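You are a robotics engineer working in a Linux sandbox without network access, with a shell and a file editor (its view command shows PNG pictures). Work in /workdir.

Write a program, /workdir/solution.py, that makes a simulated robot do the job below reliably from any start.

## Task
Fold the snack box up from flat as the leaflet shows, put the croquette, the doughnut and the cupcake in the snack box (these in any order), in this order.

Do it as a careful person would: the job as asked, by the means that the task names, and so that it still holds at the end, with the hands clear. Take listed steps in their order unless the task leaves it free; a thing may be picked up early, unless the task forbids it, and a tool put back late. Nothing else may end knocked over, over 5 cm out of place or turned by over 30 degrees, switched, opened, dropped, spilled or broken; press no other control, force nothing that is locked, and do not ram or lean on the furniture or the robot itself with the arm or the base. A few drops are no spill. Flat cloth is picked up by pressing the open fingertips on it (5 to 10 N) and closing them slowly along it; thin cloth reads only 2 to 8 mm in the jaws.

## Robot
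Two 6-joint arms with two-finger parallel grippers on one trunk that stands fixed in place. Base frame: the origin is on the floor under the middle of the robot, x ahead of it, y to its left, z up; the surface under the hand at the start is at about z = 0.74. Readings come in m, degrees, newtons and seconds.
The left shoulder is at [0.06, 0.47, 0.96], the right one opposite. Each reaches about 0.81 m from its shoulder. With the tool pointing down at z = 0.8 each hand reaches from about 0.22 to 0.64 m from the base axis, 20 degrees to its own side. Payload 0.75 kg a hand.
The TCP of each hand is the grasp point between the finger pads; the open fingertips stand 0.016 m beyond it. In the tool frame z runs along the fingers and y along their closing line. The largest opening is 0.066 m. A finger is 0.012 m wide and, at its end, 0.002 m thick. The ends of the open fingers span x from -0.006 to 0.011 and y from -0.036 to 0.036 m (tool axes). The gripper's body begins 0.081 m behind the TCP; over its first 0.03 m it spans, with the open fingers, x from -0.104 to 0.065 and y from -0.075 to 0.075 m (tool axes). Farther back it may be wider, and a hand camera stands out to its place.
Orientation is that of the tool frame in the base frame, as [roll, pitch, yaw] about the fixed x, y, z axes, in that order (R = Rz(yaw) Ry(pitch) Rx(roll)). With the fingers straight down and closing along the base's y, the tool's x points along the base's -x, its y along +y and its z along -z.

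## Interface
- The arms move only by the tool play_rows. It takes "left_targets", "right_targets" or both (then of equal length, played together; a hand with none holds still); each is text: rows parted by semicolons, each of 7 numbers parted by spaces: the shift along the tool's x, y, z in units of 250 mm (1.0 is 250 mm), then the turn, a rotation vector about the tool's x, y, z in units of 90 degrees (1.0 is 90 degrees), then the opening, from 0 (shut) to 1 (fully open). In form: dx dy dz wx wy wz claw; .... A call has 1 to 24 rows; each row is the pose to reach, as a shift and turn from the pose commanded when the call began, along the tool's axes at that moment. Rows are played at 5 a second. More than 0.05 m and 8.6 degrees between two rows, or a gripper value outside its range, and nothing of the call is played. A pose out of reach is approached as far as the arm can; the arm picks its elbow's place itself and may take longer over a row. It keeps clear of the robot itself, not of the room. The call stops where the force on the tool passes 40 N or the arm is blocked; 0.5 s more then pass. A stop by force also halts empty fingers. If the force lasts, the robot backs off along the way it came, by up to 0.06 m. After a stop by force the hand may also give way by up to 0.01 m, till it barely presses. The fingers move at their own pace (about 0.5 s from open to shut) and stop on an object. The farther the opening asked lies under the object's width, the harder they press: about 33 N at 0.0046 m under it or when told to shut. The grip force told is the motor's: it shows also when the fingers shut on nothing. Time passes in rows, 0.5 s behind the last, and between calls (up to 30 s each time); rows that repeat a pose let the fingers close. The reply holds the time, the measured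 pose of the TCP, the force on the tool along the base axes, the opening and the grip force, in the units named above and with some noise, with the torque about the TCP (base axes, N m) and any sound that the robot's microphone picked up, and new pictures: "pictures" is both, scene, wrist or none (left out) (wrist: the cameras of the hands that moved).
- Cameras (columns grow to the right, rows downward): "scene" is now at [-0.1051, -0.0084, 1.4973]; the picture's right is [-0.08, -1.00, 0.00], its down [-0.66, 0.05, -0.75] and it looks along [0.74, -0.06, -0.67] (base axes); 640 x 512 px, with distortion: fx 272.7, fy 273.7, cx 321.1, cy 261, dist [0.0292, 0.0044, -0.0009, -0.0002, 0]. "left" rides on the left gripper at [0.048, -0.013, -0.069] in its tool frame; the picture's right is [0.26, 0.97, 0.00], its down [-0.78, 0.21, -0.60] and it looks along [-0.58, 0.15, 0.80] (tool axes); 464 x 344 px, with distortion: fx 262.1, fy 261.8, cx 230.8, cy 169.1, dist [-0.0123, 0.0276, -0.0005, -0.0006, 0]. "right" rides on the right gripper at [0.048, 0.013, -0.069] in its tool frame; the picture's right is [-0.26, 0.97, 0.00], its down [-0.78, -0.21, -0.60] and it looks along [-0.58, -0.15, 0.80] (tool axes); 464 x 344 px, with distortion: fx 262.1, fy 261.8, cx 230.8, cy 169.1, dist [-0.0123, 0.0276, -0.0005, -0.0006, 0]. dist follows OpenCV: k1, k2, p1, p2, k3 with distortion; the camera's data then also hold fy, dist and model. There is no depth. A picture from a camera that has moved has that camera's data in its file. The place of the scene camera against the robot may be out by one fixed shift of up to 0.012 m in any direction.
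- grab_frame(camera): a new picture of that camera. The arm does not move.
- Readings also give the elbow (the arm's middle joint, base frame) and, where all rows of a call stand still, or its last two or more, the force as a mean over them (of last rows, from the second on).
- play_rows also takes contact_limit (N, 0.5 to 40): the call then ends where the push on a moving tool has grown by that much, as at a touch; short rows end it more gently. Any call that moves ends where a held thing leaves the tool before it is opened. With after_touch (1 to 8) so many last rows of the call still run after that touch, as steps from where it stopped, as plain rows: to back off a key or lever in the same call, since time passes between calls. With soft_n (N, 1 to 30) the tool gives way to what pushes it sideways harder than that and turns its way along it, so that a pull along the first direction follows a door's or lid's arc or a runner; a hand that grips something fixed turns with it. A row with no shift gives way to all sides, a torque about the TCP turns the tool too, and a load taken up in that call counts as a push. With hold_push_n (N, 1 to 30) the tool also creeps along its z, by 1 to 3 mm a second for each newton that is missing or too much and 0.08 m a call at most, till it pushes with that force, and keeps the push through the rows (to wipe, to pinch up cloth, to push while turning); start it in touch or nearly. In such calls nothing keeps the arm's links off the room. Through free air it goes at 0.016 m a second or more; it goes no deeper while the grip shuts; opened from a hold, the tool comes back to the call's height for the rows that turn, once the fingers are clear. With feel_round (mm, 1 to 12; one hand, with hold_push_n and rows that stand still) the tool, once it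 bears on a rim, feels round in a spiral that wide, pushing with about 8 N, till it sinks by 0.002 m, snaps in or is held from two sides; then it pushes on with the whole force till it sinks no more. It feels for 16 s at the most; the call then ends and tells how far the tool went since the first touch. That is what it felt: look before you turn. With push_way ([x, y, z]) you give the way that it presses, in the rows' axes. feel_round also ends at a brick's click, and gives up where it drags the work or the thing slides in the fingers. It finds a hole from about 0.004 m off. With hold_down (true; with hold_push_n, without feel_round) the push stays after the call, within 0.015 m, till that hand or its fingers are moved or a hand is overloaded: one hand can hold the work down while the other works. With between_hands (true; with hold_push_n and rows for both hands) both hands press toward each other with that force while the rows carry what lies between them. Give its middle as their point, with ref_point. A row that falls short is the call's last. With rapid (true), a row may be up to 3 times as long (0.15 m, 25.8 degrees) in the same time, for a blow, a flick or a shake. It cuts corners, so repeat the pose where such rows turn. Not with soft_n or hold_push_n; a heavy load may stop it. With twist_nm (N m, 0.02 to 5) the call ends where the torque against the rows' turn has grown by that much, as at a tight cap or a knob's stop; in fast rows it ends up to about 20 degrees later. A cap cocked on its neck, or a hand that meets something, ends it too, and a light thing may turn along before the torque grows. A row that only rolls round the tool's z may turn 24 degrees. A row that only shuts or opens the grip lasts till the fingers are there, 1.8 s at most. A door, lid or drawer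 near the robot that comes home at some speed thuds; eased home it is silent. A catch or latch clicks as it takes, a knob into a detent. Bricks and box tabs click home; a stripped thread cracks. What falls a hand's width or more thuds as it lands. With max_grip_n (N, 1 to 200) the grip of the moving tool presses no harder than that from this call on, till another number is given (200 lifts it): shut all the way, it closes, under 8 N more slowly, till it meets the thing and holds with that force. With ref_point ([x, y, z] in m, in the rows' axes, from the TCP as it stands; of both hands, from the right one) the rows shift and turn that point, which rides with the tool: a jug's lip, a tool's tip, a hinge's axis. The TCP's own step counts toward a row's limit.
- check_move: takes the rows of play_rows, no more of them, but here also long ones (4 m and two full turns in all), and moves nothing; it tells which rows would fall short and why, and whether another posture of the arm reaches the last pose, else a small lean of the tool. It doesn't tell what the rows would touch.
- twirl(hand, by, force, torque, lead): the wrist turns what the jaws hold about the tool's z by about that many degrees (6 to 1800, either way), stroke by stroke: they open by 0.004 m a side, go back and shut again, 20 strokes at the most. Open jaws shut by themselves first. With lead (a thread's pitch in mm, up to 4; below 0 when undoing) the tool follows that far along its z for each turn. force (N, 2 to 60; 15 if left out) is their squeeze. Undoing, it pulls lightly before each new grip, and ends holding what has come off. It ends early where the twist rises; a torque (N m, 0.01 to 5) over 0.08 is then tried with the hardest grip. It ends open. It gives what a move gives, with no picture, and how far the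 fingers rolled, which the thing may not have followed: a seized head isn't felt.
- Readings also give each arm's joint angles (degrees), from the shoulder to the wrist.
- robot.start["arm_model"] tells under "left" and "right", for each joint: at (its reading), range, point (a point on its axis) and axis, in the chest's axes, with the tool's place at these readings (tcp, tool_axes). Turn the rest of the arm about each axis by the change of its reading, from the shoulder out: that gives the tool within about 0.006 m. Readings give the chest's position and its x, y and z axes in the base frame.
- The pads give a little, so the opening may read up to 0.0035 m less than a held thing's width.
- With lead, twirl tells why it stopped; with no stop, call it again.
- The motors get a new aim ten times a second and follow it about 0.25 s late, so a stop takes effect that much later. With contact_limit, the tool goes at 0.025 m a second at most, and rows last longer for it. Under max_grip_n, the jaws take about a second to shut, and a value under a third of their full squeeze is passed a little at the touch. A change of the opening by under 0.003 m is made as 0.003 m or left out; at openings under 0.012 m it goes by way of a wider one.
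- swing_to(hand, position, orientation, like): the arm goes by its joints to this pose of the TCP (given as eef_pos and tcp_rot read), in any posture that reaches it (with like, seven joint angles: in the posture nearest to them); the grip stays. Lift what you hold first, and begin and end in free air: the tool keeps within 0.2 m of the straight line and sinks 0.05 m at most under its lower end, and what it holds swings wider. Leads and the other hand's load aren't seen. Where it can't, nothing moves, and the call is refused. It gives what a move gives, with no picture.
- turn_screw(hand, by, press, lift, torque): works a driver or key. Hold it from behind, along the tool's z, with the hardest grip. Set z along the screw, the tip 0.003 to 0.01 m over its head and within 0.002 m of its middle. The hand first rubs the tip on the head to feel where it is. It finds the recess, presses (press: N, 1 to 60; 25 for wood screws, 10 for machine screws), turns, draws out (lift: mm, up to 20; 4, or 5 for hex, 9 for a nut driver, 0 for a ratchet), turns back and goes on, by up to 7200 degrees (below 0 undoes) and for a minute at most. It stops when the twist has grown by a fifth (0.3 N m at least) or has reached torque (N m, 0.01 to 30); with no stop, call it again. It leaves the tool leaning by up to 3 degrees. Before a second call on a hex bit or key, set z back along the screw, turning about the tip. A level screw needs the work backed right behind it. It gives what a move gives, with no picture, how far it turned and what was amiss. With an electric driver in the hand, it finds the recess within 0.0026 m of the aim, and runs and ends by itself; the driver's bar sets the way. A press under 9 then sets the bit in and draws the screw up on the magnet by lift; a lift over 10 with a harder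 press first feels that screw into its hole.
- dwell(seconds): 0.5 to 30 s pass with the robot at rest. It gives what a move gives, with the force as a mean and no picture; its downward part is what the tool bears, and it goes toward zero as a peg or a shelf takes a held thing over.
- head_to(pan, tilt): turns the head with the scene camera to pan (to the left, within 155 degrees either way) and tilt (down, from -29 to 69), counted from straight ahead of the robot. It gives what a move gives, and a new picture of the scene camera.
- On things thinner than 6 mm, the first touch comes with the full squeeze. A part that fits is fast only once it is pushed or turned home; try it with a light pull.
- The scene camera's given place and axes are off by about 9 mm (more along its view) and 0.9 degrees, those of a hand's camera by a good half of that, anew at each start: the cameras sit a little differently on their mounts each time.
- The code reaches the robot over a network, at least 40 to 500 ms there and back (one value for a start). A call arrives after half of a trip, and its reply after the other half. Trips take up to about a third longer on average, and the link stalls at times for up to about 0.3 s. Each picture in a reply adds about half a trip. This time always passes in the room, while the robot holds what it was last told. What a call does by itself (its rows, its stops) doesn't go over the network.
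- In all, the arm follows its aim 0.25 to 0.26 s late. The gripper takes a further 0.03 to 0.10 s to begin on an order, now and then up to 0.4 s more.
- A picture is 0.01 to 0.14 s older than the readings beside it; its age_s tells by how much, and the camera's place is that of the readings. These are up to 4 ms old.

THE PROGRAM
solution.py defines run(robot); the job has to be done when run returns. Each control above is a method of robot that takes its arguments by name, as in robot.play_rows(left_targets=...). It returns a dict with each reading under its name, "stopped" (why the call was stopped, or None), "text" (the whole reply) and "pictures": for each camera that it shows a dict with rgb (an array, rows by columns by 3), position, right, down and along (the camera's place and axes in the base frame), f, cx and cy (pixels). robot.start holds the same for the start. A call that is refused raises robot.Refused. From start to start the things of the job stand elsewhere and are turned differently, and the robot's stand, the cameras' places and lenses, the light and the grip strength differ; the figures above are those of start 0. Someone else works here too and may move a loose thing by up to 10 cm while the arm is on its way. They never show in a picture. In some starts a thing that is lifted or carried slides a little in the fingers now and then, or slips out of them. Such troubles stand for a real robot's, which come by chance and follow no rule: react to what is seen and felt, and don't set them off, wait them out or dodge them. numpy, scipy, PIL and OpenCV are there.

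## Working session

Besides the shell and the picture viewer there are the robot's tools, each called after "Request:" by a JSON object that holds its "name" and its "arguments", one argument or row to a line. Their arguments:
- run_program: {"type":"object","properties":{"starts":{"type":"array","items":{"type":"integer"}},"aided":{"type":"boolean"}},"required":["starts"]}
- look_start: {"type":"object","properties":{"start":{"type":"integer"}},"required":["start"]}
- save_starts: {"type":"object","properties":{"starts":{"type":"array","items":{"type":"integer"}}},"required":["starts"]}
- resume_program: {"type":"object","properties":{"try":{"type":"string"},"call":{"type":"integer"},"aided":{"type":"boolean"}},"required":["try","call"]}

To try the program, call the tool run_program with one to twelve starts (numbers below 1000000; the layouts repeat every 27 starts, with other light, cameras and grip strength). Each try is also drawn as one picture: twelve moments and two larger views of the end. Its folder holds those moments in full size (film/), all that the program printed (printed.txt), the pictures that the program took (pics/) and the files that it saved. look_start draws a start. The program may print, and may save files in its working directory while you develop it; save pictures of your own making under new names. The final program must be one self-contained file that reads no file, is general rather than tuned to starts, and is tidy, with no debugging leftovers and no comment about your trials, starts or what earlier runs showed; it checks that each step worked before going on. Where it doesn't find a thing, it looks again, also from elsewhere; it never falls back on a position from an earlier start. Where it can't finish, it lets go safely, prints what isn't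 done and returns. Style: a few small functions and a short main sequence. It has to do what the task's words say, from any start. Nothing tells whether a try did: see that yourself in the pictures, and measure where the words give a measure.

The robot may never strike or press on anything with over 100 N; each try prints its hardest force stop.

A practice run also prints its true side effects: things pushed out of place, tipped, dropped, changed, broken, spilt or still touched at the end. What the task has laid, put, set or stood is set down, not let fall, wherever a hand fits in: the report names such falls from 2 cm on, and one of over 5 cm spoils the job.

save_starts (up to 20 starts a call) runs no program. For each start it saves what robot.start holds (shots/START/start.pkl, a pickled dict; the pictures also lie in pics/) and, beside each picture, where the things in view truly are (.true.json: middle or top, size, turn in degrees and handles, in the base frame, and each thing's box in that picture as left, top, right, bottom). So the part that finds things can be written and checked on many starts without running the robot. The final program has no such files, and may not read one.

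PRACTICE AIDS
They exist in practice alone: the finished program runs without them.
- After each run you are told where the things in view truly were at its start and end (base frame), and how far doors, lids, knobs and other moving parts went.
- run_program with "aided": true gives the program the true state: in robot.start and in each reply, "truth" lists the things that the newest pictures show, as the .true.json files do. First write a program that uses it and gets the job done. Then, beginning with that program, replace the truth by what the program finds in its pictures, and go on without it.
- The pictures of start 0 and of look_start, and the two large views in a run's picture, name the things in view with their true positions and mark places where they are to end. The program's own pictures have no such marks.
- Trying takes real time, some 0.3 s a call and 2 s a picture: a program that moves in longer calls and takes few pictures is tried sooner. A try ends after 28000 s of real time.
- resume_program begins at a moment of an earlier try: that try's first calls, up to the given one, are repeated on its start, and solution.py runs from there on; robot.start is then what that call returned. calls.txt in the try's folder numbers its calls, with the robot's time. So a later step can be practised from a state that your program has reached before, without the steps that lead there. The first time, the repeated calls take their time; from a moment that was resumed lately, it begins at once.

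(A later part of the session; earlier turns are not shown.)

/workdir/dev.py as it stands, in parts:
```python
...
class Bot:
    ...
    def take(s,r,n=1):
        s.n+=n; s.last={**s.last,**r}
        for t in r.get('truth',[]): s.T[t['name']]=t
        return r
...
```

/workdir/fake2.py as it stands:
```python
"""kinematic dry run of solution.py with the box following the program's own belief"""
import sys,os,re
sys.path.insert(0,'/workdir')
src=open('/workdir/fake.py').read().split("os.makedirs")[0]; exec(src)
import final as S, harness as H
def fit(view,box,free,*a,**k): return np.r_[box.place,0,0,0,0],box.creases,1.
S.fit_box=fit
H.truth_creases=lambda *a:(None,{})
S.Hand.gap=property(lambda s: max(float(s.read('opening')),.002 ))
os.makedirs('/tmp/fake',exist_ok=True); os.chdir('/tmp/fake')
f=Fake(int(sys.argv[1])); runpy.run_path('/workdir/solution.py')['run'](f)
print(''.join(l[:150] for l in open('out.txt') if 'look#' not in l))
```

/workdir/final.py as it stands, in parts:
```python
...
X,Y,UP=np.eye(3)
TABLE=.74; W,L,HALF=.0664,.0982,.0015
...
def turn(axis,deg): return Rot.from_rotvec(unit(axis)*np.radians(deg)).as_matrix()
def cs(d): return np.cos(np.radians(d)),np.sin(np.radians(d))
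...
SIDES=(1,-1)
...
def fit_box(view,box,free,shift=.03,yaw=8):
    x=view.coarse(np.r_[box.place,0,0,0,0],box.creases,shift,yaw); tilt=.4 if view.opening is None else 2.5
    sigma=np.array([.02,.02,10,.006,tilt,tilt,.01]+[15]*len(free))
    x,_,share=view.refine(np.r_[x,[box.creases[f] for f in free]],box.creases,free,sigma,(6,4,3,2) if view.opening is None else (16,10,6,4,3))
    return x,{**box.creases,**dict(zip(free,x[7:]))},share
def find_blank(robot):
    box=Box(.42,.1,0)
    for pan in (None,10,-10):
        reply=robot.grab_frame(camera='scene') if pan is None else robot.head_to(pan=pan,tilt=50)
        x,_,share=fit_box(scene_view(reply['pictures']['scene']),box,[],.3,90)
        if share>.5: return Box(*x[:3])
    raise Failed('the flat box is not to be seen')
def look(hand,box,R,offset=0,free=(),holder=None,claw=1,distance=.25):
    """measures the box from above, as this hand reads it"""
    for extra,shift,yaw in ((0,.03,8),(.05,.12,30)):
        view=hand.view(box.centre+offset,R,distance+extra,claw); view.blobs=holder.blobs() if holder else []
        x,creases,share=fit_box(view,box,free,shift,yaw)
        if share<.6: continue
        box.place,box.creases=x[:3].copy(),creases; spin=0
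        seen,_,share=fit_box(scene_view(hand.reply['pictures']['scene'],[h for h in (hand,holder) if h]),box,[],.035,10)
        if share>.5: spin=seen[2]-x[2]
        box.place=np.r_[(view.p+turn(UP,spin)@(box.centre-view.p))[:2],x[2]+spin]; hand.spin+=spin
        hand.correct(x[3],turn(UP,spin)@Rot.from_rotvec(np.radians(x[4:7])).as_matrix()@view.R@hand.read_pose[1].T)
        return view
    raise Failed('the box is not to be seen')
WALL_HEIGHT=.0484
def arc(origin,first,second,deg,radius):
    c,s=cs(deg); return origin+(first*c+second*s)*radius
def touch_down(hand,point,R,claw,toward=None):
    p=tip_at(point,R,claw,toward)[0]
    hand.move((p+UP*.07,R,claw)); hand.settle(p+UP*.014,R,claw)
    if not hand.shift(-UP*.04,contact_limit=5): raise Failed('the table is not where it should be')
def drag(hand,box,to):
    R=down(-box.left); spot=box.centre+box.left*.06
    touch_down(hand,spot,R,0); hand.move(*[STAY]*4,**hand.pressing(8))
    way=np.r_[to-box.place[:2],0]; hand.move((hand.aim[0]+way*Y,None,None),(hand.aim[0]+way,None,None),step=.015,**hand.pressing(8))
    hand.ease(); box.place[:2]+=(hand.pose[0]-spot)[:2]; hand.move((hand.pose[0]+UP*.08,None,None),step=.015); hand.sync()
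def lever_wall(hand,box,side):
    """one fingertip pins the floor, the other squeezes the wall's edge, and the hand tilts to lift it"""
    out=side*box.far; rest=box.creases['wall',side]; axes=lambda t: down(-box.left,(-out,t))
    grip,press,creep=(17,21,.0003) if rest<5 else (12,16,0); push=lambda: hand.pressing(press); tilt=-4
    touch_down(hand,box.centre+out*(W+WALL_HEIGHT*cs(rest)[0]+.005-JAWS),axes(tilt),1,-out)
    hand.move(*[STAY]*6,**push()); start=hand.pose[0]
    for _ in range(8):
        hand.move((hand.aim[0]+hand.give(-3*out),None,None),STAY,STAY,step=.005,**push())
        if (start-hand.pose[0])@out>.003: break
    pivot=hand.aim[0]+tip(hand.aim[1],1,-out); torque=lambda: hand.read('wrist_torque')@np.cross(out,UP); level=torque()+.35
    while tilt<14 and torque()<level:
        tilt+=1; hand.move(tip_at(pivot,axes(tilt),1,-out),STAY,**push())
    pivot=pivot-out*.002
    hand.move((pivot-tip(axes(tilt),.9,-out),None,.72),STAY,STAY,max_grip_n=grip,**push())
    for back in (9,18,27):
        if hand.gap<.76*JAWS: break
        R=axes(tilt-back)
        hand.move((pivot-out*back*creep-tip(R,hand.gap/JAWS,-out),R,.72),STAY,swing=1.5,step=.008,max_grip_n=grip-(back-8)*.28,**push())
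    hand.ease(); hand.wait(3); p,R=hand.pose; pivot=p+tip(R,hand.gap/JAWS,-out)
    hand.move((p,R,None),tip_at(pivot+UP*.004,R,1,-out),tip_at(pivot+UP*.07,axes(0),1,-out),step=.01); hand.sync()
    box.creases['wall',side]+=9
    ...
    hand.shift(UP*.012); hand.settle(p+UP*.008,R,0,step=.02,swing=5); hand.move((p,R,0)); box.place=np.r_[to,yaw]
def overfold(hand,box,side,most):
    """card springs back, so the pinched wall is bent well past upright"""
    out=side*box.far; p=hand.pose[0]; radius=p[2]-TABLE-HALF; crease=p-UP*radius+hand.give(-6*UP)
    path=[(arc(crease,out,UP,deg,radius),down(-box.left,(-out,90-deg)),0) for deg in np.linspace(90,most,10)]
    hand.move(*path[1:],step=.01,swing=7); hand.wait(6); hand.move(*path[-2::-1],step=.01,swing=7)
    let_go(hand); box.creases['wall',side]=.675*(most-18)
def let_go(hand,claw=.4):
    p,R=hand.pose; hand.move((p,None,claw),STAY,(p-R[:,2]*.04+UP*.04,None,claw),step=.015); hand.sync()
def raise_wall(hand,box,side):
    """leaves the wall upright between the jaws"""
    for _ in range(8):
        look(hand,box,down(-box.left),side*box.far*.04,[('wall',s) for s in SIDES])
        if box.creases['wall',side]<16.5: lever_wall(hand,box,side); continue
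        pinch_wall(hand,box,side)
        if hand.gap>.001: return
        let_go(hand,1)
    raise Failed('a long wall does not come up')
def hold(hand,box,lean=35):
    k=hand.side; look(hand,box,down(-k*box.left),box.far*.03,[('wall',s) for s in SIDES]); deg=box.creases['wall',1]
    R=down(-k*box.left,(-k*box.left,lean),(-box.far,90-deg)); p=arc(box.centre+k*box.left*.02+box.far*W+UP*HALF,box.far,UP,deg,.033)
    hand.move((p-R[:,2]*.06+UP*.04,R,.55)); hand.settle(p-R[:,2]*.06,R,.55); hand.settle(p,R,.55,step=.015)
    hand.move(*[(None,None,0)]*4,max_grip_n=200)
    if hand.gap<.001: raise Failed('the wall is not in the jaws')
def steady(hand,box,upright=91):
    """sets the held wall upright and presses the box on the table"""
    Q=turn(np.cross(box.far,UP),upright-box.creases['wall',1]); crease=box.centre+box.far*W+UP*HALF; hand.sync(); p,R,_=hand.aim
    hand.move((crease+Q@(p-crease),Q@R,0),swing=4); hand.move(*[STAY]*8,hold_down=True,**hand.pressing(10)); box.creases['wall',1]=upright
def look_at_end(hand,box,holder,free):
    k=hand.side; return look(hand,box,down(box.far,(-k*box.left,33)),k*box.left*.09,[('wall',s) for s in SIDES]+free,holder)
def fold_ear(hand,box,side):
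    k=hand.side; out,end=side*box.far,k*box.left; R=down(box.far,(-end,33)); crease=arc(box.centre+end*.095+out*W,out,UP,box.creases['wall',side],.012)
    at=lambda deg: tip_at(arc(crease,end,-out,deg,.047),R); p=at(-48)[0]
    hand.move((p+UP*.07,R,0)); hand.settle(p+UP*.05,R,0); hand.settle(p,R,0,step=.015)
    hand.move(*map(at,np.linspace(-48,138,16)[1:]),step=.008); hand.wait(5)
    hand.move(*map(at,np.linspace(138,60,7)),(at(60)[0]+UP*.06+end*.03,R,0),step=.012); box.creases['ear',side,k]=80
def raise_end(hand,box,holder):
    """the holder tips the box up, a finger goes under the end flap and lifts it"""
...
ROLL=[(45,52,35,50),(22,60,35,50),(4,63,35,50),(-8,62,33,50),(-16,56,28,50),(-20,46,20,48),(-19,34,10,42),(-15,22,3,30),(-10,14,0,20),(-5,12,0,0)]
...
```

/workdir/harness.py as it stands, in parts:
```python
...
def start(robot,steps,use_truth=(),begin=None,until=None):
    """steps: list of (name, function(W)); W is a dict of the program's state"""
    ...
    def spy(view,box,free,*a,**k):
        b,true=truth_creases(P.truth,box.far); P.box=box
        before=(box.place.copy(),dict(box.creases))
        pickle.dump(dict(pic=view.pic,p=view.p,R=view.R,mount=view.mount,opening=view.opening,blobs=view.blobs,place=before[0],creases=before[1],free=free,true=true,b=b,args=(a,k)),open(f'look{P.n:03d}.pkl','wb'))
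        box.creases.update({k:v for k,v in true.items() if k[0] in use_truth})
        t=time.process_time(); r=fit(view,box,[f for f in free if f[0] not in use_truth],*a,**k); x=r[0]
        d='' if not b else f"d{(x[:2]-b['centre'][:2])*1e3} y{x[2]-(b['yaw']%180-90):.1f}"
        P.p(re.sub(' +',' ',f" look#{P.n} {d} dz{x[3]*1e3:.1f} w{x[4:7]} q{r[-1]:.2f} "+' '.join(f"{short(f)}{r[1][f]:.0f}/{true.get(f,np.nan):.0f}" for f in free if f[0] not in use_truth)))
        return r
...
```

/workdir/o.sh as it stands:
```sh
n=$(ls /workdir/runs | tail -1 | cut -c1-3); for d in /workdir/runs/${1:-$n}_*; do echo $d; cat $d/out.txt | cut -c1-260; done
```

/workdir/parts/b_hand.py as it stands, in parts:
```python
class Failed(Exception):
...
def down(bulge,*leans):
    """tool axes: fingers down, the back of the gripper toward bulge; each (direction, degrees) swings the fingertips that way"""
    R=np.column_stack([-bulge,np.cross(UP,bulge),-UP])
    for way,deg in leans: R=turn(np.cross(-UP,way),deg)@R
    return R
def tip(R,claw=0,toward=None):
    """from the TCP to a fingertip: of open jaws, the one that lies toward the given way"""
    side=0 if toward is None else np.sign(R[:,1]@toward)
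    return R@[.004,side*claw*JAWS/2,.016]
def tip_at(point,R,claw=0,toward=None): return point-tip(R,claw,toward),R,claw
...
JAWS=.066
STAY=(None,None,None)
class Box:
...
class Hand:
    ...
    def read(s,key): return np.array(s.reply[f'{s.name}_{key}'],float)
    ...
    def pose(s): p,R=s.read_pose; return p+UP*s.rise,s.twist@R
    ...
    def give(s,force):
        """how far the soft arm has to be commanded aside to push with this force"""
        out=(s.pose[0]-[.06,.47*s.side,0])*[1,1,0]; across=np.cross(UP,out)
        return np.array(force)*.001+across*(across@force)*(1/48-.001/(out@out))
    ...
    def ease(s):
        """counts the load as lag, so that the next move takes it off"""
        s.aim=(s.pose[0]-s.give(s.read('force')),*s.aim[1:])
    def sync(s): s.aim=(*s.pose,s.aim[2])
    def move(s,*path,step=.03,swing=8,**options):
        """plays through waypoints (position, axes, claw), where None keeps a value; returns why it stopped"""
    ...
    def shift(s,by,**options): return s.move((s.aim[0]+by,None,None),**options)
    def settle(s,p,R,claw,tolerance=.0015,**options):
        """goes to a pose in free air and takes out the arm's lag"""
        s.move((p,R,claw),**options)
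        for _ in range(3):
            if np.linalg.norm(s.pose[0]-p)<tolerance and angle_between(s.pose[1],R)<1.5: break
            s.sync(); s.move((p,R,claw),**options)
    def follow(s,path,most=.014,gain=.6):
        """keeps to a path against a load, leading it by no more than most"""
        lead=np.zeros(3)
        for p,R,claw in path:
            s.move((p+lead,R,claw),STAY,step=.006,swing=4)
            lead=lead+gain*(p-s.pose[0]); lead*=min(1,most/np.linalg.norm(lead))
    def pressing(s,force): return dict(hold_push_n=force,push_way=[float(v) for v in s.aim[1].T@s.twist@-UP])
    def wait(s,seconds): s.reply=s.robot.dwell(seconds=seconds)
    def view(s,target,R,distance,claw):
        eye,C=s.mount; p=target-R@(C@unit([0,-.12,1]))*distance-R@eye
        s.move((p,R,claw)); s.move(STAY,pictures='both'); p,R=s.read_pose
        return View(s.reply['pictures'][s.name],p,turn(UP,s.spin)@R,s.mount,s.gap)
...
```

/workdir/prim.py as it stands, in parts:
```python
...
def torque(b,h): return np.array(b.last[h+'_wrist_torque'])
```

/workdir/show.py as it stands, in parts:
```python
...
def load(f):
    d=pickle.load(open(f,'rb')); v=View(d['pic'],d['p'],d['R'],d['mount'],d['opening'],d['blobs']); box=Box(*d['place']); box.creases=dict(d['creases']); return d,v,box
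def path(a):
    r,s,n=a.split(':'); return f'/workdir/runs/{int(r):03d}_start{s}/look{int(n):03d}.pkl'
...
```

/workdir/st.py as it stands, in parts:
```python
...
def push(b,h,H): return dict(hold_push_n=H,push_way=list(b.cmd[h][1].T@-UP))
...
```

```bash
cd /workdir && python3 - <<'E'
s=open('parts/d_fold.py').read()
a=s.index('def lever_wall'); b=s.index('def overfold')
s=s[:a]+'''def lever_wall(hand,box,side,margin):
    """one fingertip pins the floor, the other squeezes the wall's edge, and the hand tilts to lift it; returns the margin it found"""
    out=side*box.far; rest=box.creases['wall',side]; axes=lambda t: down(-box.left,(-out,t))
    grip,press,creep=(17,21,.0003) if rest<6 else (12,16,0); push=lambda: hand.pressing(press); tilt=-4
    touch_down(hand,box.centre+out*(W+WALL_HEIGHT*cs(rest)[0]+margin-JAWS),axes(tilt),1,-out)
    hand.move(*[STAY]*6,**push()); start=hand.pose[0]
    for pull in (3,5,7,9,11,13):
        hand.move((hand.aim[0]+.8*hand.give(hand.read('force')*[1,1,0]-out*pull),None,None),STAY,STAY,step=.005,**push())
        if (start-hand.pose[0])@out>.003: break
    pivot=hand.aim[0]+tip(hand.aim[1],1,-out); torque=lambda: hand.read('wrist_torque')@np.cross(out,UP); level=torque()+.35
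    while tilt<14 and torque()<level:
        tilt+=1; hand.move(tip_at(pivot,axes(tilt),1,-out),STAY,**push())
    pivot=pivot-out*.002
    hand.move((pivot-tip(axes(tilt),1-margin/JAWS,-out),None,.62),STAY,STAY,max_grip_n=grip,**push())
    found=JAWS-hand.gap if hand.gap>.045 else None
    for back in (9,18,27):
        if hand.gap<.045 or found is None or JAWS-hand.gap>found+.008: break
        R=axes(tilt-back)
        if hand.move((pivot-out*back*creep-tip(R,hand.gap/JAWS,-out),R,.62),STAY,swing=1.5,step=.008,max_grip_n=grip-(back-8)*.28,**push()): break
    hand.ease(); hand.wait(3); p,R=hand.pose; pivot=p+tip(R,hand.gap/JAWS,-out)
    hand.move((p,R,None),tip_at(pivot+UP*.004,R,1,-out),tip_at(pivot+UP*.07,axes(0),1,-out),step=.01); hand.sync()
    box.creases['wall',side]+=8
    return found
def pinch_wall(hand,box,side,margin,tilt=15):
    """the jaws close on a slightly raised wall while they rise with its edge"""
    out=side*box.far; rest=box.creases['wall',side]; R=down(-box.left,(-out,tilt)); edge=lambda deg: arc(box.centre+out*W,out,UP,deg,WALL_HEIGHT)
    touch_down(hand,box.centre+out*(W+WALL_HEIGHT*cs(rest)[0]+margin),R,1,out); hand.move(*[STAY]*3,**hand.pressing(5))
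    depth=WALL_HEIGHT*cs(rest)[1]; outer=hand.aim[0]+tip(R,1,out)-out*(margin+.004); path=[]
    for deg in np.linspace(rest,90-tilt,12):
        path+=[tip_at(outer+edge(deg)-edge(rest),R,depth/np.tan(np.radians(deg+tilt))/JAWS,out),STAY]
    for i in range(0,24,6): hand.move(*path[i:i+6],max_grip_n=200,step=.008,**hand.pressing(5))
    hand.move(*[(None,None,0)]*3,**hand.pressing(5)); hand.sync(); p=hand.pose[0]
    crease=p+R[:,2]*(p[2]-TABLE-HALF)/cs(tilt)[0]; box.place[:2]+=out[:2]*((crease-box.centre)@out-W)
    hand.move((crease+UP*np.linalg.norm(p-crease),down(-box.left),0),swing=5); box.creases['wall',side]=90; hand.take(box)
def carry(hand,box,to,yaw=0):
    """slides the box by its pinched wall"""
    p,R,place=hand.load; Q=turn(UP,yaw-place[2]); p=np.r_[to,TABLE]+Q@(p-[*place[:2],TABLE])
    hand.shift(UP*.012); hand.settle(p+UP*.008,Q@R,0,step=.02,swing=5,tolerance=.004); hand.move((p,Q@R,0)); box.place=np.r_[to,yaw]; hand.take(box)
'''+s[b:]
a=s.index('def raise_wall'); b=s.index('def hold')
s=s[:a]+'''def raise_wall(hand,box,side):
    """leaves the wall upright between the jaws"""
    margin=.009
    for _ in range(8):
        look(hand,box,down(-box.left),side*box.far*.065,[('wall',s) for s in SIDES],unsure={('wall',side):(10,35,60,85)})
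        if box.creases['wall',side]<16:
            found=lever_wall(hand,box,side,margin); margin=np.clip(margin+(.004 if found is None else .009-found),.002,.02)
            continue
        pinch_wall(hand,box,side,margin+.001)
        if .001<hand.gap<.005: return
        let_go(hand,1)
    raise Failed('a long wall does not come up')
'''+s[b:]
s=s.replace("raise Failed('the wall is not in the jaws')","raise Failed('the wall is not in the jaws')\n    hand.take(box)")
s=s.replace("""crease=box.centre+box.far*W+UP*HALF; hand.sync(); p,R,_=hand.aim
    hand.move((crease+Q@(p-crease),Q@R,0),swing=4); hand.move(*[STAY]*8,hold_down=True,**hand.pressing(10)); box.creases['wall',1]=upright""","""hand.sync(); p,R,_=hand.aim; crease=p*[1,1,0]+UP*TABLE
    hand.move((crease+Q@(p-crease),Q@R,0),swing=4); hand.load=(*hand.aim[:2],hand.load[2]); box.creases['wall',1]=upright
    hand.move(*[STAY]*8,hold_down=True,**hand.pressing(10))""")
a=s.index('ROLL=')
s=s[:a]+'''ROLL=[(45,52,35,50),(22,60,35,50),(4,63,35,50),(-8,62,33,50),(-17,56,28,50),(-22,46,20,48),(-24,34,10,44),(-24,20,0,40)]
def roll_end(hand,box):
    end=hand.side*box.left; crease=box.centre+end*L
    at=lambda out,up,lean,gap: tip_at(crease+(end*out+UP*up)/1e3,down(box.far,(-end,lean)),gap/66,-end)
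    hand.move(at(95,60,35,50)); hand.settle(*at(72,48,35,50))
    hand.follow([at(*point) for point in ROLL])
    for claw in (.45,.3,.15,0,0):
        hand.move((hand.aim[0]+.5*hand.give(hand.read('force')),None,claw),STAY,STAY)
    for grip in (10,10,20,200): hand.move(*[STAY]*5,max_grip_n=grip,**hand.pressing(15))
    hand.sync(); let_go(hand)
'''
open('parts/d_fold.py','w').write(s)
s=open('parts/b_hand.py').read()
s=s.replace("    def sync(s):","    def take(s,box): s.load=(s.pose[0],s.aim[1],box.place.copy())\n    def sync(s):")
open('parts/b_hand.py','w').write(s)
s=open('parts/c_look.py').read()
s=s.replace("def look(hand,box,R,offset=0,free=(),holder=None,claw=1,distance=.25):","""def best_fit(view,box,free,unsure,shift,yaw):
    fits=[fit_box(view,box,free,shift,yaw)]
    for key,values in unsure.items():
        for value in values if fits[0][2]<.85 else ():
            guess=Box(*box.place); guess.creases={**box.creases,key:value}; fits.append(fit_box(view,guess,free,shift,yaw))
    return max(fits,key=lambda fit: fit[2])
def look(hand,box,R,offset=0,free=(),holder=None,unsure={},claw=1,distance=.25):""").replace("x,creases,share=fit_box(view,box,free,shift,yaw)\n        if share<.6","x,creases,share=best_fit(view,box,free,unsure,shift,yaw)\n        if share<.7").replace("(0,.03,8)","(0,.04,10)")
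open('parts/c_look.py','w').write(s)
s=open('harness.py').read()
s=s.replace("        before=(box.place","        if view.opening is None:\n            r=fit(view,box,free,*a,**k); P.p(f\"      scene y{r[0][2]-(b['yaw']%180-90) if b else 99:.1f} q{r[2]:.2f}\") if r[2]<.6 or (b and abs(r[0][2]-(b['yaw']%180-90))>1.5) else 0\n            pickle.dump(dict(pic=view.pic,p=view.p,R=view.R,mount=view.mount,opening=None,blobs=view.blobs,place=box.place.copy(),creases=dict(box.creases),free=free,true=true,b=b,args=(a,k)),open(f'scene{P.n:03d}.pkl','wb')); return r\n        before=(box.place")
s=s.replace("P.box=box\n","\n").replace("open(f'look{P.n:03d}.pkl','wb'))","open(f'look{P.n:03d}.pkl','wb')) if P.nl!=P.n else 0; P.nl=P.n")
open('harness.py','w').write(s)
E
cat > solution.py <<'E'
import sys; sys.path.insert(0,'/workdir')
import harness as H, final as S, numpy as np
from final import *
def init(W):
    r=W['robot']; W['L'],W['R']=Hand(r,'left'),Hand(r,'right')
    W['box']=box=find_blank(r); r.box=box; W['x']=max(box.place[0]-.02,.40); W['R'].move(([.33,-.3,1.],down(X),1))
    look(W['L'],box,down(-box.left),box.left*.03,distance=.3); drag(W['L'],box,[max(box.place[0],.38),.29])
def near(W): raise_wall(W['L'],W['box'],-1)
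def near2(W): carry(W['L'],W['box'],[W['x'],.31]); overfold(W['L'],W['box'],-1,145)
def far(W): raise_wall(W['L'],W['box'],1); overfold(W['L'],W['box'],1,127)
def hold1(W): hold(W['L'],W['box']); carry(W['L'],W['box'],[.39,.165]); steady(W['L'],W['box'],88)
def ears1(W):
    look_at_end(W['R'],W['box'],W['L'],[])
    for s in (-1,1): fold_ear(W['R'],W['box'],s)
def raise1(W): look_at_end(W['R'],W['box'],W['L'],[('ear',s,-1) for s in SIDES]); steady(W['L'],W['box']); raise_end(W['R'],W['box'],W['L'])
def slide(W): carry(W['L'],W['box'],[.39,.10]); steady(W['L'],W['box']); look_at_end(W['R'],W['box'],W['L'],[('outer',-1)])
def roll1(W): roll_end(W['R'],W['box']); look_at_end(W['R'],W['box'],W['L'],[(n,-1) for n in ('outer','strip','inner')])
STEPS=[(f.__name__,f) for f in (init,near,near2,far,hold1,ears1,raise1,slide,roll1)]
def run(robot): H.start(robot,STEPS,use_truth=('ear','outer','strip','inner'))
E
python3 - <<'E'
s=open('/workdir/fake2.py').read()
s=s.replace("S.fit_box=fit","S.fit_box=fit\nS.find_blank=lambda r: (lambda t: S.Box(*t['centre'][:2],t['yaw']%180-90))([t for t in r.start['truth'] if t['name']=='snack box'][0])").replace("if 'look#' not in l","if 'look#' not in l and 'stopped in row 1 row' not in l")
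open('/workdir/fake2.py','w').write(s)
E
python3 build.py && for s in 15 4 5; do python3 fake2.py $s | tr '\n' ' '; echo; done
```

```text
call 70 left [  16   13  147   48   12 -172] spare379 == init #9 0s  == near #77 0s  == near2 #84 0s  == far #156 0s  == hold1 #167 0s  == ears1 #183 0s  == raise1 #201 0s  == slide #208 0s  == roll1 #230 0s   
== init #9 0s  == near #77 0s  == near2 #84 0s  == far #156 0s  == hold1 #167 0s  == ears1 #183 0s  == raise1 #201 0s  == slide #208 0s  == roll1 #230 0s   
== init #9 0s  == near #77 0s  == near2 #84 0s  == far #156 0s  == hold1 #167 0s  == ears1 #183 0s  == raise1 #201 0s  == slide #208 0s  == roll1 #230 0s   
```

```bash
cd /workdir && sed -i 's/\[max(box.place\[0\],.38),.29\]/[max(box.place[0],.38),.29+.06*min(box.far[1],0)]/' solution.py && for s in 15 7 24; do python3 fake2.py $s | grep call; done
```

```text
call 72 left [  27   16  143   41   10 -155] spare361
call 35 left [  33   15  142   12    9 -109] spare353
call 38 left [  33   15  142   11   10 -109] spare353
call 64 left [  33   15  143   12    9 -110] spare357
call 73 left [  32   13  146   21    7 -119] spare373
call 72 left [  28   14  144   36   10 -147] spare364
call 73 left [  28   14  144   36   10 -147] spare364
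```

Request:
{"name": "run_program", "arguments": {
  "starts": [16,15,4],
  "aided": true
}}

```text
start 16: the program ran to its end; ended at 413 s after 265 calls; force stops 0; side effects: snack box front is still touched; picture: runs/061_start16/film.png
truly, at the start (base frame, m): snack box middle [0.371, 0.198, 0.741], turned 84.0 degrees; croquette middle [0.377, -0.23, 0.759], turned 78.0 degrees; snack box inside top [0.367, 0.199, 0.743], turned 84.0 degrees; doughnut middle [0.46, -0.247, 0.756], turned 78.0 degrees; cupcake middle [0.546, -0.265, 0.763], turned 78.0 degrees; snack box left outer wall middle [0.357, 0.077, 0.741], turned to 0.0 degrees (shut 90.0, open 0.0); snack box back wall middle [0.281, 0.209, 0.741], turned to 0.0 degrees (shut 90.0, open 0.0); snack box left back ear middle [0.268, 0.085, 0.741], turned to 0.0 degrees (shut 90.0, open 0.0); snack box left wall top middle [0.354, 0.05, 0.741], turned to 0.0 degrees (shut 90.0, open 0.0); snack box left inner wall middle [0.351, 0.023, 0.741], turned to 0.0 degrees (shut 90.0, open 0.0); snack box front wall middle [0.461, 0.188, 0.741], turned to 0.0 degrees (shut 90.0, open 0.0); snack box left front ear middle [0.446, 0.065, 0.741], turned to 0.0 degrees (shut 90.0, open 0.0); snack box right outer wall middle [0.385, 0.32, 0.741], turned to 0.0 degrees (shut 90.0, open 0.0); snack box right back ear middle [0.296, 0.332, 0.741], turned to 0.0 degrees (shut 90.0, open 0.0); cake tray middle [0.46, -0.247, 0.746], turned 78.0 degrees; snack box right wall top middle [0.388, 0.347, 0.741], turned to 0.0 degrees (shut 90.0, open 0.0)
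truly, at the end (base frame, m): snack box middle [0.399, 0.089, 0.742], turned 89.0 degrees; croquette middle [0.377, -0.23, 0.759], turned 78.0 degrees; snack box inside top [0.395, 0.089, 0.743], turned 89.0 degrees; doughnut middle [0.46, -0.247, 0.756], turned 78.0 degrees; cupcake middle [0.546, -0.265, 0.763], turned 78.0 degrees; snack box front wall middle [0.465, 0.088, 0.766], turned to 91.5 degrees (shut 90.0, open 0.0); snack box right front ear middle [0.466, 0.212, 0.764], turned to 0.4 degrees (shut 90.0, open 0.0); snack box left front ear middle [0.434, -0.007, 0.764], turned to 89.6 degrees (shut 90.0, open 0.0); snack box right outer wall middle [0.4, 0.211, 0.742], turned to 0.8 degrees (shut 90.0, open 0.0); snack box left inner wall middle [0.398, -0.003, 0.767], turned to 99.6 degrees (shut 90.0, open 0.0); snack box left wall top middle [0.398, -0.006, 0.79], turned to 79.4 degrees (shut 90.0, open 0.0); snack box back wall middle [0.331, 0.089, 0.766], turned to 87.7 degrees (shut 90.0, open 0.0); snack box left outer wall middle [0.398, -0.01, 0.766], turned to 89.5 degrees (shut 90.0, open 0.0); snack box left back ear middle [0.36, -0.006, 0.765], turned to 89.6 degrees (shut 90.0, open 0.0); snack box right wall top middle [0.4, 0.239, 0.742], turned to 1.2 degrees (shut 90.0, open 0.0); snack box right back ear middle [0.33, 0.214, 0.764], turned to -5.0 degrees (shut 90.0, open 0.0)
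truly, parts that move: snack box left outer wall turns from 90 (shut) to 0 (open) degrees: 0 at the start, 0 to 91.4 on the way, 89.5 at the end; snack box back wall turns from 90 (shut) to 0 (open) degrees: 0 at the start, 0 to 144.4 on the way, 87.7 at the end; snack box left back ear turns from 90 (shut) to 0 (open) degrees: 0 at the start, -17.7 to 133.1 on the way, 89.6 at the end; snack box left wall top turns from 90 (shut) to 0 (open) degrees: 0 at the start, -0.1 to 98.4 on the way, 79.4 at the end; snack box left inner wall turns from 90 (shut) to 0 (open) degrees: 0 at the start, 0 to 111 on the way, 99.6 at the end; snack box front wall turns from 90 (shut) to 0 (open) degrees: 0 at the start, 0 to 127.2 on the way, 91.5 at the end; snack box left front ear turns from 90 (shut) to 0 (open) degrees: 0 at the start, 0 to 161.4 on the way, 89.6 at the end; snack box right outer wall turns from 90 (shut) to 0 (open) degrees: 0 at the start, 0 to 2.4 on the way, 0.8 at the end

start 15: the program ran to its end; ended at 518 s after 313 calls; force stops 1, the hardest at 40 N; side effects: snack box back is still touched; picture: runs/061_start15/film.png
truly, at the start (base frame, m): snack box middle [0.344, 0.155, 0.741], turned -142.0 degrees; croquette middle [0.388, -0.213, 0.759], turned 69.0 degrees; snack box inside top [0.347, 0.151, 0.743], turned -142.0 degrees; doughnut middle [0.467, -0.243, 0.756], turned 69.0 degrees; cupcake middle [0.549, -0.274, 0.763], turned 69.0 degrees; snack box back wall middle [0.4, 0.083, 0.741], turned to 0.0 degrees (shut 90.0, open 0.0); snack box right back ear middle [0.301, 0.008, 0.741], turned to 0.0 degrees (shut 90.0, open 0.0); snack box right outer wall middle [0.248, 0.079, 0.741], turned to 0.0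 degrees (shut 90.0, open 0.0); snack box right wall top middle [0.226, 0.063, 0.741], turned to 0.0 degrees (shut 90.0, open 0.0); snack box right inner wall middle [0.205, 0.046, 0.741], turned to 0.0 degrees (shut 90.0, open 0.0); snack box front wall middle [0.289, 0.226, 0.741], turned to 0.0 degrees (shut 90.0, open 0.0); snack box left back ear middle [0.497, 0.16, 0.741], turned to 0.0 degrees (shut 90.0, open 0.0); snack box left outer wall middle [0.441, 0.23, 0.741], turned to 0.0 degrees (shut 90.0, open 0.0); cake tray middle [0.467, -0.243, 0.746], turned 69.0 degrees; snack box left wall top middle [0.463, 0.247, 0.741], turned to 0.0 degrees (shut 90.0, open 0.0); snack box left front ear middle [0.388, 0.301, 0.741], turned to 0.0 degrees (shut 90.0, open 0.0)
truly, at the end (base frame, m): snack box middle [0.398, 0.11, 0.742], turned -91.0 degrees; croquette middle [0.388, -0.213, 0.759], turned 69.0 degrees; snack box inside top [0.402, 0.11, 0.743], turned -91.0 degrees; doughnut middle [0.467, -0.243, 0.756], turned 69.0 degrees; snack box back wall middle [0.465, 0.109, 0.766], turned to 88.4 degrees (shut 90.0, open 0.0); snack box right back ear middle [0.434, 0.015, 0.765], turned to 90.9 degrees (shut 90.0, open 0.0); snack box right inner wall middle [0.396, -0.019, 0.81], turned to 1.5 degrees (shut 90.0, open 0.0); snack box left back ear middle [0.466, 0.233, 0.764], turned to 0.2 degrees (shut 90.0, open 0.0); snack box right front ear middle [0.355, 0.011, 0.768], turned to 81.0 degrees (shut 90.0, open 0.0); snack box right wall top middle [0.396, -0.018, 0.783], turned to 35.1 degrees (shut 90.0, open 0.0); snack box left outer wall middle [0.399, 0.232, 0.742], turned to 0.5 degrees (shut 90.0, open 0.0); snack box front wall middle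 [0.328, 0.111, 0.765], turned to 81.6 degrees (shut 90.0, open 0.0); snack box right outer wall middle [0.396, -0.003, 0.761], turned to 52.5 degrees (shut 90.0, open 0.0); snack box left wall top middle [0.4, 0.26, 0.742], turned to 1.2 degrees (shut 90.0, open 0.0); snack box left front ear middle [0.329, 0.235, 0.764], turned to -0.7 degrees (shut 90.0, open 0.0); snack box left inner wall middle [0.4, 0.286, 0.743], turned to 1.2 degrees (shut 90.0, open 0.0)
truly, parts that move: snack box back wall turns from 90 (shut) to 0 (open) degrees: 0 at the start, 0 to 127.8 on the way, 88.4 at the end; snack box right back ear turns from 90 (shut) to 0 (open) degrees: 0 at the start, 0 to 155.2 on the way, 90.9 at the end; snack box right outer wall turns from 90 (shut) to 0 (open) degrees: 0 at the start, 0 to 92.4 on the way, 52.5 at the end; snack box right wall top turns from 90 (shut) to 0 (open) degrees: 0 at the start, -0.5 to 69.5 on the way, 35.1 at the end; snack box right inner wall turns from 90 (shut) to 0 (open) degrees: 0 at the start, 0 to 11.7 on the way, 1.5 at the end; snack box front wall turns from 90 (shut) to 0 (open) degrees: 0 at the start, 0 to 141.7 on the way, 81.6 at the end; snack box left back ear turns from 90 (shut) to 0 (open) degrees: 0 at the start, 0 to 1 on the way, 0.2 at the end; snack box left outer wall turns from 90 (shut) to 0 (open) degrees: 0 at the start, 0 to 2.2 on the way, 0.5 at the end

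start 4: the program ran to its end; ended at 247 s after 159 calls; force stops 0; side effects: none; picture: runs/061_start4/film.png
truly, at the start (base frame, m): snack box middle [0.435, 0.036, 0.741], turned 133.0 degrees; croquette middle [0.503, -0.386, 0.759], turned -82.0 degrees; snack box inside top [0.432, 0.033, 0.743], turned 133.0 degrees; doughnut middle [0.419, -0.397, 0.756], turned -82.0 degrees; cupcake middle [0.331, -0.408, 0.763], turned -82.0 degrees; snack box back wall middle [0.369, -0.026, 0.741], turned to 0.0 degrees (shut 90.0, open 0.0); snack box right back ear middle [0.285, 0.065, 0.741], turned to 0.0 degrees (shut 90.0, open 0.0); snack box right outer wall middle [0.351, 0.125, 0.741], turned to 0.0 degrees (shut 90.0, open 0.0); snack box right wall top middle [0.332, 0.145, 0.741], turned to 0.0 degrees (shut 90.0, open 0.0); snack box right inner wall middle [0.314, 0.165, 0.741], turned to 0.0 degrees (shut 90.0, open 0.0); snack box left back ear middle [0.455, -0.116, 0.741], turned to 0.0 degrees (shut 90.0, open 0.0); snack box front wall middle [0.501, 0.098, 0.741], turned to 0.0 degrees (shut 90.0, open 0.0); snack box left outer wall middle [0.519, -0.053, 0.741], turned to 0.0 degrees (shut 90.0, open 0.0); snack box right front ear middle [0.415, 0.188, 0.741], turned to 0.0 degrees (shut 90.0, open 0.0); cake tray middle [0.419, -0.397, 0.746], turned -82.0 degrees; snack box left wall top middle [0.537, -0.073, 0.741], turned to 0.0 degrees (shut 90.0, open 0.0)
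truly, at the end (base frame, m): snack box middle [0.585, 0.399, 0.741], turned 129.0 degrees; croquette middle [0.503, -0.386, 0.759], turned -82.0 degrees; snack box inside top [0.582, 0.397, 0.743], turned 129.0 degrees; doughnut middle [0.419, -0.397, 0.756], turned -82.0 degrees; cupcake middle [0.331, -0.408, 0.763], turned -82.0 degrees; snack box back wall middle [0.516, 0.343, 0.752], turned to 24.6 degrees (shut 90.0, open 0.0); snack box left back ear middle [0.596, 0.248, 0.751], turned to 0.1 degrees (shut 90.0, open 0.0); snack box right back ear middle [0.439, 0.44, 0.751], turned to 0.1 degrees (shut 90.0, open 0.0); snack box left outer wall middle [0.662, 0.304, 0.742], turned to 0.8 degrees (shut 90.0, open 0.0); snack box right outer wall middle [0.507, 0.494, 0.742], turned to 0.8 degrees (shut 90.0, open 0.0); snack box left wall top middle [0.68, 0.283, 0.742], turned to -0.1 degrees (shut 90.0, open 0.0); snack box right wall top middle [0.49, 0.515, 0.742], turned to -0.0 degrees (shut 90.0, open 0.0); snack box left inner wall middle [0.697, 0.262, 0.742], turned to -0.0 degrees (shut 90.0, open 0.0); snack box front wall middle [0.655, 0.457, 0.742], turned to 0.5 degrees (shut 90.0, open 0.0); snack box right inner wall middle [0.473, 0.536, 0.743], turned to 0.0 degrees (shut 90.0, open 0.0); snack box left front ear middle [0.733, 0.36, 0.742], turned to 0.3 degrees (shut 90.0, open 0.0)
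truly, parts that move: snack box back wall turns from 90 (shut) to 0 (open) degrees: 0 at the start, 0 to 70.4 on the way, 24.6 at the end; snack box right back ear turns from 90 (shut) to 0 (open) degrees: 0 at the start, 0 to 0.3 on the way, 0.1 at the end; snack box right outer wall turns from 90 (shut) to 0 (open) degrees: 0 at the start, 0 to 0.8 on the way, 0.8 at the end; snack box right wall top turns from 90 (shut) to 0 (open) degrees: 0 at the start, 0 to 0 on the way, -0 at the end; snack box right inner wall turns from 90 (shut) to 0 (open) degrees: 0 at the start, 0 to 0 on the way, 0 at the end; snack box left back ear turns from 90 (shut) to 0 (open) degrees: 0 at the start, 0 to 0.3 on the way, 0.1 at the end; snack box front wall turns from 90 (shut) to 0 (open) degrees: 0 at the start, 0 to 0.5 on the way, 0.5 at the end; snack box left outer wall turns from 90 (shut) to 0 (open) degrees: 0 at the start, 0 to 0.8 on the way, 0.8 at the end
```

```bash
cd /workdir && ./o.sh
```

```text
/workdir/runs/061_start15
 look#4 d[ 6.5 -5. ] y1.4 dz-0.2 w[ 3.7 -0.4 0. ] q0.88 
== init #11 24s [371 227 y-50] 
 look#13 d[ 5.1 -2.9] y-0.2 dz-3.9 w[ 2.6 -0.3 -0. ] q0.89 F1/0 N-3/0
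 look#41 d[ 1.9 -2.4] y-0.6 dz-4.8 w[ 2.6 -0.1 -0. ] q0.97 F1/0 N14/13
 look#68 d[-2. -5.7] y-1.1 dz-4.3 w[ 2.6 0.4 -0. ] q0.83 F0/0 N21/22
 look#68 d[-1.7 -6.1] y-1.1 dz-4.3 w[ 2.5 0.2 -0. ] q0.83 F1/0 N20/22
 look#68 d[-1.8 -5.2] y-1.1 dz-3.3 w[ 2.7 0.2 -0. ] q0.85 F1/0 N21/22
 look#68 d[-3.2 -4.5] y-1.0 dz-4.1 w[ 2.8 0.7 -0. ] q0.83 F-1/0 N23/22
 look#68 d[-44.9 13. ] y-0.6 dz-1.0 w[1. 0.7 0. ] q0.46 F17/0 N92/22
 look#84 d[-54.9 -2.7] y0.2 dz1.9 w[-0. 1. 0.] q0.44 F16/0 N92/29
 look#84 d[ 2. -2.4] y-0.2 dz-5.5 w[ 2.7 -0.4 -0. ] q0.94 F1/0 N29/29
 look#84 d[ 1.1 -1.8] y-0.2 dz-5.6 w[ 2.8 -0.1 -0. ] q0.95 F0/0 N30/29
 look#84 d[-4.5 -5.6] y-0.0 dz-2.7 w[ 3. 0.6 -0. ] q0.81 F-1/0 N29/29
 look#84 d[-39.8 10.3] y0.2 dz0.7 w[1.3 0.1 0. ] q0.39 F8/0 N85/29
 look#99 d[-81.6 -48.6] y-1.2 dz2.9 w[-1.9 1.9 -0. ] q0.46 F4/0 N98/22
 look#99 d[ 2.9 -1.6] y-0.7 dz-4.9 w[ 2.9 -0.7 -0. ] q0.95 F2/0 N21/22
 look#99 d[-12.2 -5.5] y-0.5 dz-4.0 w[ 2.5 0.8 -0. ] q0.49 F13/0 N46/22
 look#99 d[-33.4 -22.5] y-0.1 dz-0.3 w[ 0.6 0.3 -0. ] q0.37 F0/0 N65/22
 look#99 d[-61.3 -15.6] y-1.0 dz0.8 w[ 0.2 0.8 -0. ] q0.44 F0/0 N100/22
== near #112 181s [430 175 y-30] N88
== near2 #120 200s [401 317 y1] N83
 look#122 d[-1.1 -5.1] y-0.6 dz-1.0 w[2.7 0.9 0. ] q0.87 F3/1 N85/83
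 look#152 d[-1.6 -5.1] y-0.4 dz-1.1 w[2.5 1.3 0. ] q0.92 F16/15 N85/82
 look#183 d[-0.2 -6.6] y-0.2 dz-0.8 w[2.4 0.8 0. ] q0.87 F25/24 N85/82
 look#199 d[45.2 11.4] y-0.9 dz-5.3 w[3.6 0.3 0. ] q0.67 F105/32 N77/82
 look#199 d[-1.7 -7.5] y-0.5 dz0.2 w[2.5 1.1 0. ] q0.88 F31/32 N85/82
 look#199 d[-0.3 -6.8] y-0.5 dz-0.4 w[2.4 0.6 0. ] q0.89 F33/32 N85/82
 look#199 d[ 1.6 -6.3] y-0.6 dz-1.2 w[2.2 0. 0. ] q0.90 F35/32 N85/82
 look#199 d[33.3 2.9] y-0.7 dz-3.1 w[3. 0.7 0. ] q0.50 F90/32 N90/82
 ! #209 339s pinch_wall:303<raise_wall l[413 319 33] F[-2 1 1] o6 g4 [332 328 y1] F62 N82 stopped in row 6 (left hand): the held thing left the tool; the comman 
== far #217 358s [329 327 y1] F75 N82
 look#219 d[ 0. -6.3] y-0.6 dz-0.9 w[2.6 0.5 0. ] q0.85 F77/75 N83/82
== hold1 #233 380s [387 170 y-1] F87 N82
 look#235 d[5.6 0.4] y-1.3 dz-1.7 w[-1. 0.4 -0. ] q0.72 F91/87 N78/82
      scene y-0.5 q0.53
== ears1 #256 432s [390 173 y-2] F88 N76 eFr91 eNr80
 look#258 d[1.5 2.6] y0.6 dz-4.2 w[-0.8 -0.4 0. ] q0.92 F91/88 N74/76
      scene y-0.6 q0.53
== raise1 #278 469s [397 173 y-1] F89 N76 or49 eFr91 eNr80
 look#288 d[ 4.4 -0. ] y-0.5 dz-0.3 w[-0.9 0.5 -0. ] q0.94 F88/88 N76/76
      scene y-1.3 q0.52
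== slide #288 480s [388 102 y-1] F88 N76 or49 eFr91 eNr80
 ! #301 499s follow:216<roll_end r[404 9 69] F[0 1 6] o40 g0 [399 113 y-2] F88 N80 or92 sr70 ir8 eFr124 eNr100 stopped in row 4 (right hand): the force on the tool passed its limit 
 ! #311 515s let_go:318<roll_end r[412 15 71] F[-2 -7 2] o25 g0 [403 116 y-1] F88 N82 or91 sr58 ir4 eFr103 eNr94 right hand out of reach, approached as far as the arm can: row 1 (row 1: the arm can't take that pose from thi
 look#313 d[ 5.2 -2. ] y-1.0 dz2.3 w[-0.9 1.4 -0. ] q0.70 F90/88 N74/82
      scene y-1.1 q0.60
== roll1 #313 518s [398 110 y-1] F88 N82 or52 sr35 eFr91 eNr81
/workdir/runs/061_start16
 look#4 d[6.8 5.8] y2.3 dz-0.3 w[ 0.7 -1.6 -0. ] q0.91 
== init #11 21s [376 264 y-6] 
 look#13 d[0.7 5.7] y0.9 dz-2.1 w[ 0.6 -1.4 -0. ] q0.88 F-1/0 N-0/0
 look#39 d[0.2 4.8] y-0.1 dz-3.3 w[ 0.4 -1.6 -0. ] q0.93 F-0/0 N13/13
 look#65 d[0.6 5.5] y1.4 dz-3.6 w[ 0.3 -1.6 -0. ] q0.94 F-0/0 N23/22
      scene y1.6 q0.70
== near #78 119s [417 265 y-8] N85
== near2 #85 135s [403 302 y-2] N84 eNl-5 eNr-5
 look#87 d[-1.4 3.8] y1.3 dz-2.0 w[1. 0. 0.] q0.89 F-4/1 N85/84
 look#120 d[-2.9 3.8] y0.5 dz-2.2 w[ 0.9 -0.2 0. ] q0.90 F14/15 N85/84
 look#151 d[-1.9 3.1] y0.9 dz-2.8 w[ 0.8 -0.6 0. ] q0.87 F24/23 N85/84
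== far #168 261s [341 311 y0] F74 N84 eNl-5 eNr-5
 look#170 d[0.6 2.1] y-0.1 dz-4.8 w[ 0.1 -1.3 -0. ] q0.91 F79/74 N85/84
== hold1 #183 280s [390 159 y1] F88 N83 eNl-5 eNr-5
 look#185 d[-26.1 6.4] y6.9 dz5.2 w[ 3. 2. -0.] q0.89 F89/88 N78/83
== ears1 #209 332s [391 158 y1] F89 N81 eFr95 eNr77
 look#211 d[-7. 1.3] y-0.4 dz4.7 w[ 3.7 2. -0. ] q0.94 F90/89 N74/81
== raise1 #232 368s [399 156 y1] F90 N79 or49 eFr95 eNr78
 look#242 d[-10.1 3. ] y0.6 dz4.5 w[ 3.8 1.6 -0. ] q0.90 F92/91 N77/79
== slide #242 378s [395 88 y0] F91 N79 or48 eFr95 eNr77
 ! #261 407s roll_end:368 r[385 -4 29] F[ -6 -10 15] o9 g19 [398 89 y-1] F92 N87 or90 sr79 ir101 eFr90 eNl-5 eNr90 heard: click, click
 look#265 d[-9.3 1.8] y0.7 dz4.3 w[ 3.8 1.6 -0. ] q0.88 F94/92 N74/88
== roll1 #265 413s [399 89 y-1] F92 N88 or90 sr79 ir100 eFr90 eNl-5 eNr90
/workdir/runs/061_start4
 look#4 d[-11.2 -6.1] y-5.5 dz-0.7 w[ 1. -0.6 -0. ] q0.90 
== init #13 24s [439 254 y40] 
 look#15 d[-3.2 2.3] y0.2 dz-2.9 w[ 0.6 -0.2 -0. ] q0.89 F-1/0 N-1/0
 look#42 d[-3.9 2.6] y-0.0 dz-3.8 w[ 0.5 -0.4 -0. ] q0.91 F-1/0 N9/9
 look#69 d[-3. 2.6] y0.3 dz-3.5 w[ 0.6 -0.3 -0. ] q0.90 F-1/0 N19/19
 look#83 d[-29.9 -34.1] y-0.1 dz2.3 w[-0.1 -0.6 0. ] q0.48 F9/0 N91/21
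 look#83 d[-2.5 2.6] y-0.4 dz-3.4 w[ 0.5 -0.4 -0. ] q0.90 F-1/0 N21/21
 look#83 d[-3.1 1.7] y-0.4 dz-3.7 w[ 0.2 -0.3 -0. ] q0.90 F-2/0 N22/21
 look#83 d[-3.8 0.8] y-0.3 dz-3.8 w[-0.1 -0.2 -0. ] q0.91 F-3/0 N24/21
 look#83 d[-29.9 -35.5] y-0.0 dz0.7 w[-0.6 -0.6 0. ] q0.47 F10/0 N91/21
 look#99 d[-29.4 -33.4] y0.5 dz1.7 w[-0.3 -0.6 0. ] q0.48 F7/0 N90/22
 look#99 d[-2.6 3.6] y0.2 dz-3.6 w[ 0.5 -0.4 -0. ] q0.90 F-1/0 N21/22
 look#99 d[-3.2 2.9] y0.2 dz-3.7 w[ 0.3 -0.3 -0. ] q0.90 F-2/0 N22/22
 look#99 d[-4.1 1.5] y0.3 dz-4.2 w[-0.2 -0.1 -0. ] q0.95 F-3/0 N24/22
 look#99 d[-29.7 -32.7] y0.5 dz2.7 w[-0.1 -0.5 0. ] q0.48 F10/0 N90/22
 look#114 d[-27.8 -28.3] y0.3 dz0.6 w[ 0.1 -0.8 -0. ] q0.49 F-0/0 N88/32
 look#114 d[-2.5 2.9] y0.1 dz-3.6 w[ 0.5 -0.5 -0. ] q0.90 F-1/0 N31/32
 look#114 d[-3.1 2.2] y0.2 dz-3.6 w[ 0.3 -0.4 -0. ] q0.90 F-1/0 N32/32
 look#114 d[-2.5 1.9] y0.5 dz-5.6 w[ 0.2 -0.8 -0. ] q0.49 F-1/0 N87/32
 look#114 d[-3. 1.2] y0.5 dz-6.0 w[ 0.1 -0.8 -0. ] q0.52 F-2/0 N90/32
 look#129 d[-19.8 -35.6] y-0.2 dz0.5 w[-0.2 -1.5 0. ] q0.49 F-1/0 N99/24
 look#129 d[-2.6 2.4] y-0.5 dz-4.1 w[ 0.5 -0.4 -0. ] q0.93 F-0/0 N23/24
 look#129 d[-3. 1.8] y-0.4 dz-4.1 w[ 0.3 -0.4 -0. ] q0.93 F-1/0 N24/24
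 look#129 d[-18.7 -11. ] y-0.4 dz-1.3 w[-0.5 0.6 -0. ] q0.53 F-1/0 N51/24
 look#129 d[-40.2 -16.6] y-0.7 dz-2.0 w[ 0.9 0.6 -0. ] q0.54 F-1/0 N79/24
 look#145 d[-2.3 3. ] y0.5 dz-5.6 w[ 0.3 -0.8 -0. ] q0.54 F-1/0 N90/33
 look#145 d[-3.2 3.4] y0.0 dz-2.8 w[ 0.4 -0.3 -0. ] q0.84 F-1/0 N32/33
 look#145 d[-3.7 2.7] y0.1 dz-3.2 w[ 0.1 -0.2 -0. ] q0.86 F-2/0 N33/33
 look#145 d[-2.2 4.1] y0.3 dz-3.6 w[ 0.5 -0.5 -0. ] q0.49 F-1/0 N77/33
 look#145 d[-2.3 3. ] y0.5 dz-5.6 w[ 0.3 -0.8 -0. ] q0.54 F-1/0 N89/33
FAILED near a long wall does not come up [585 399 y39] N25
```

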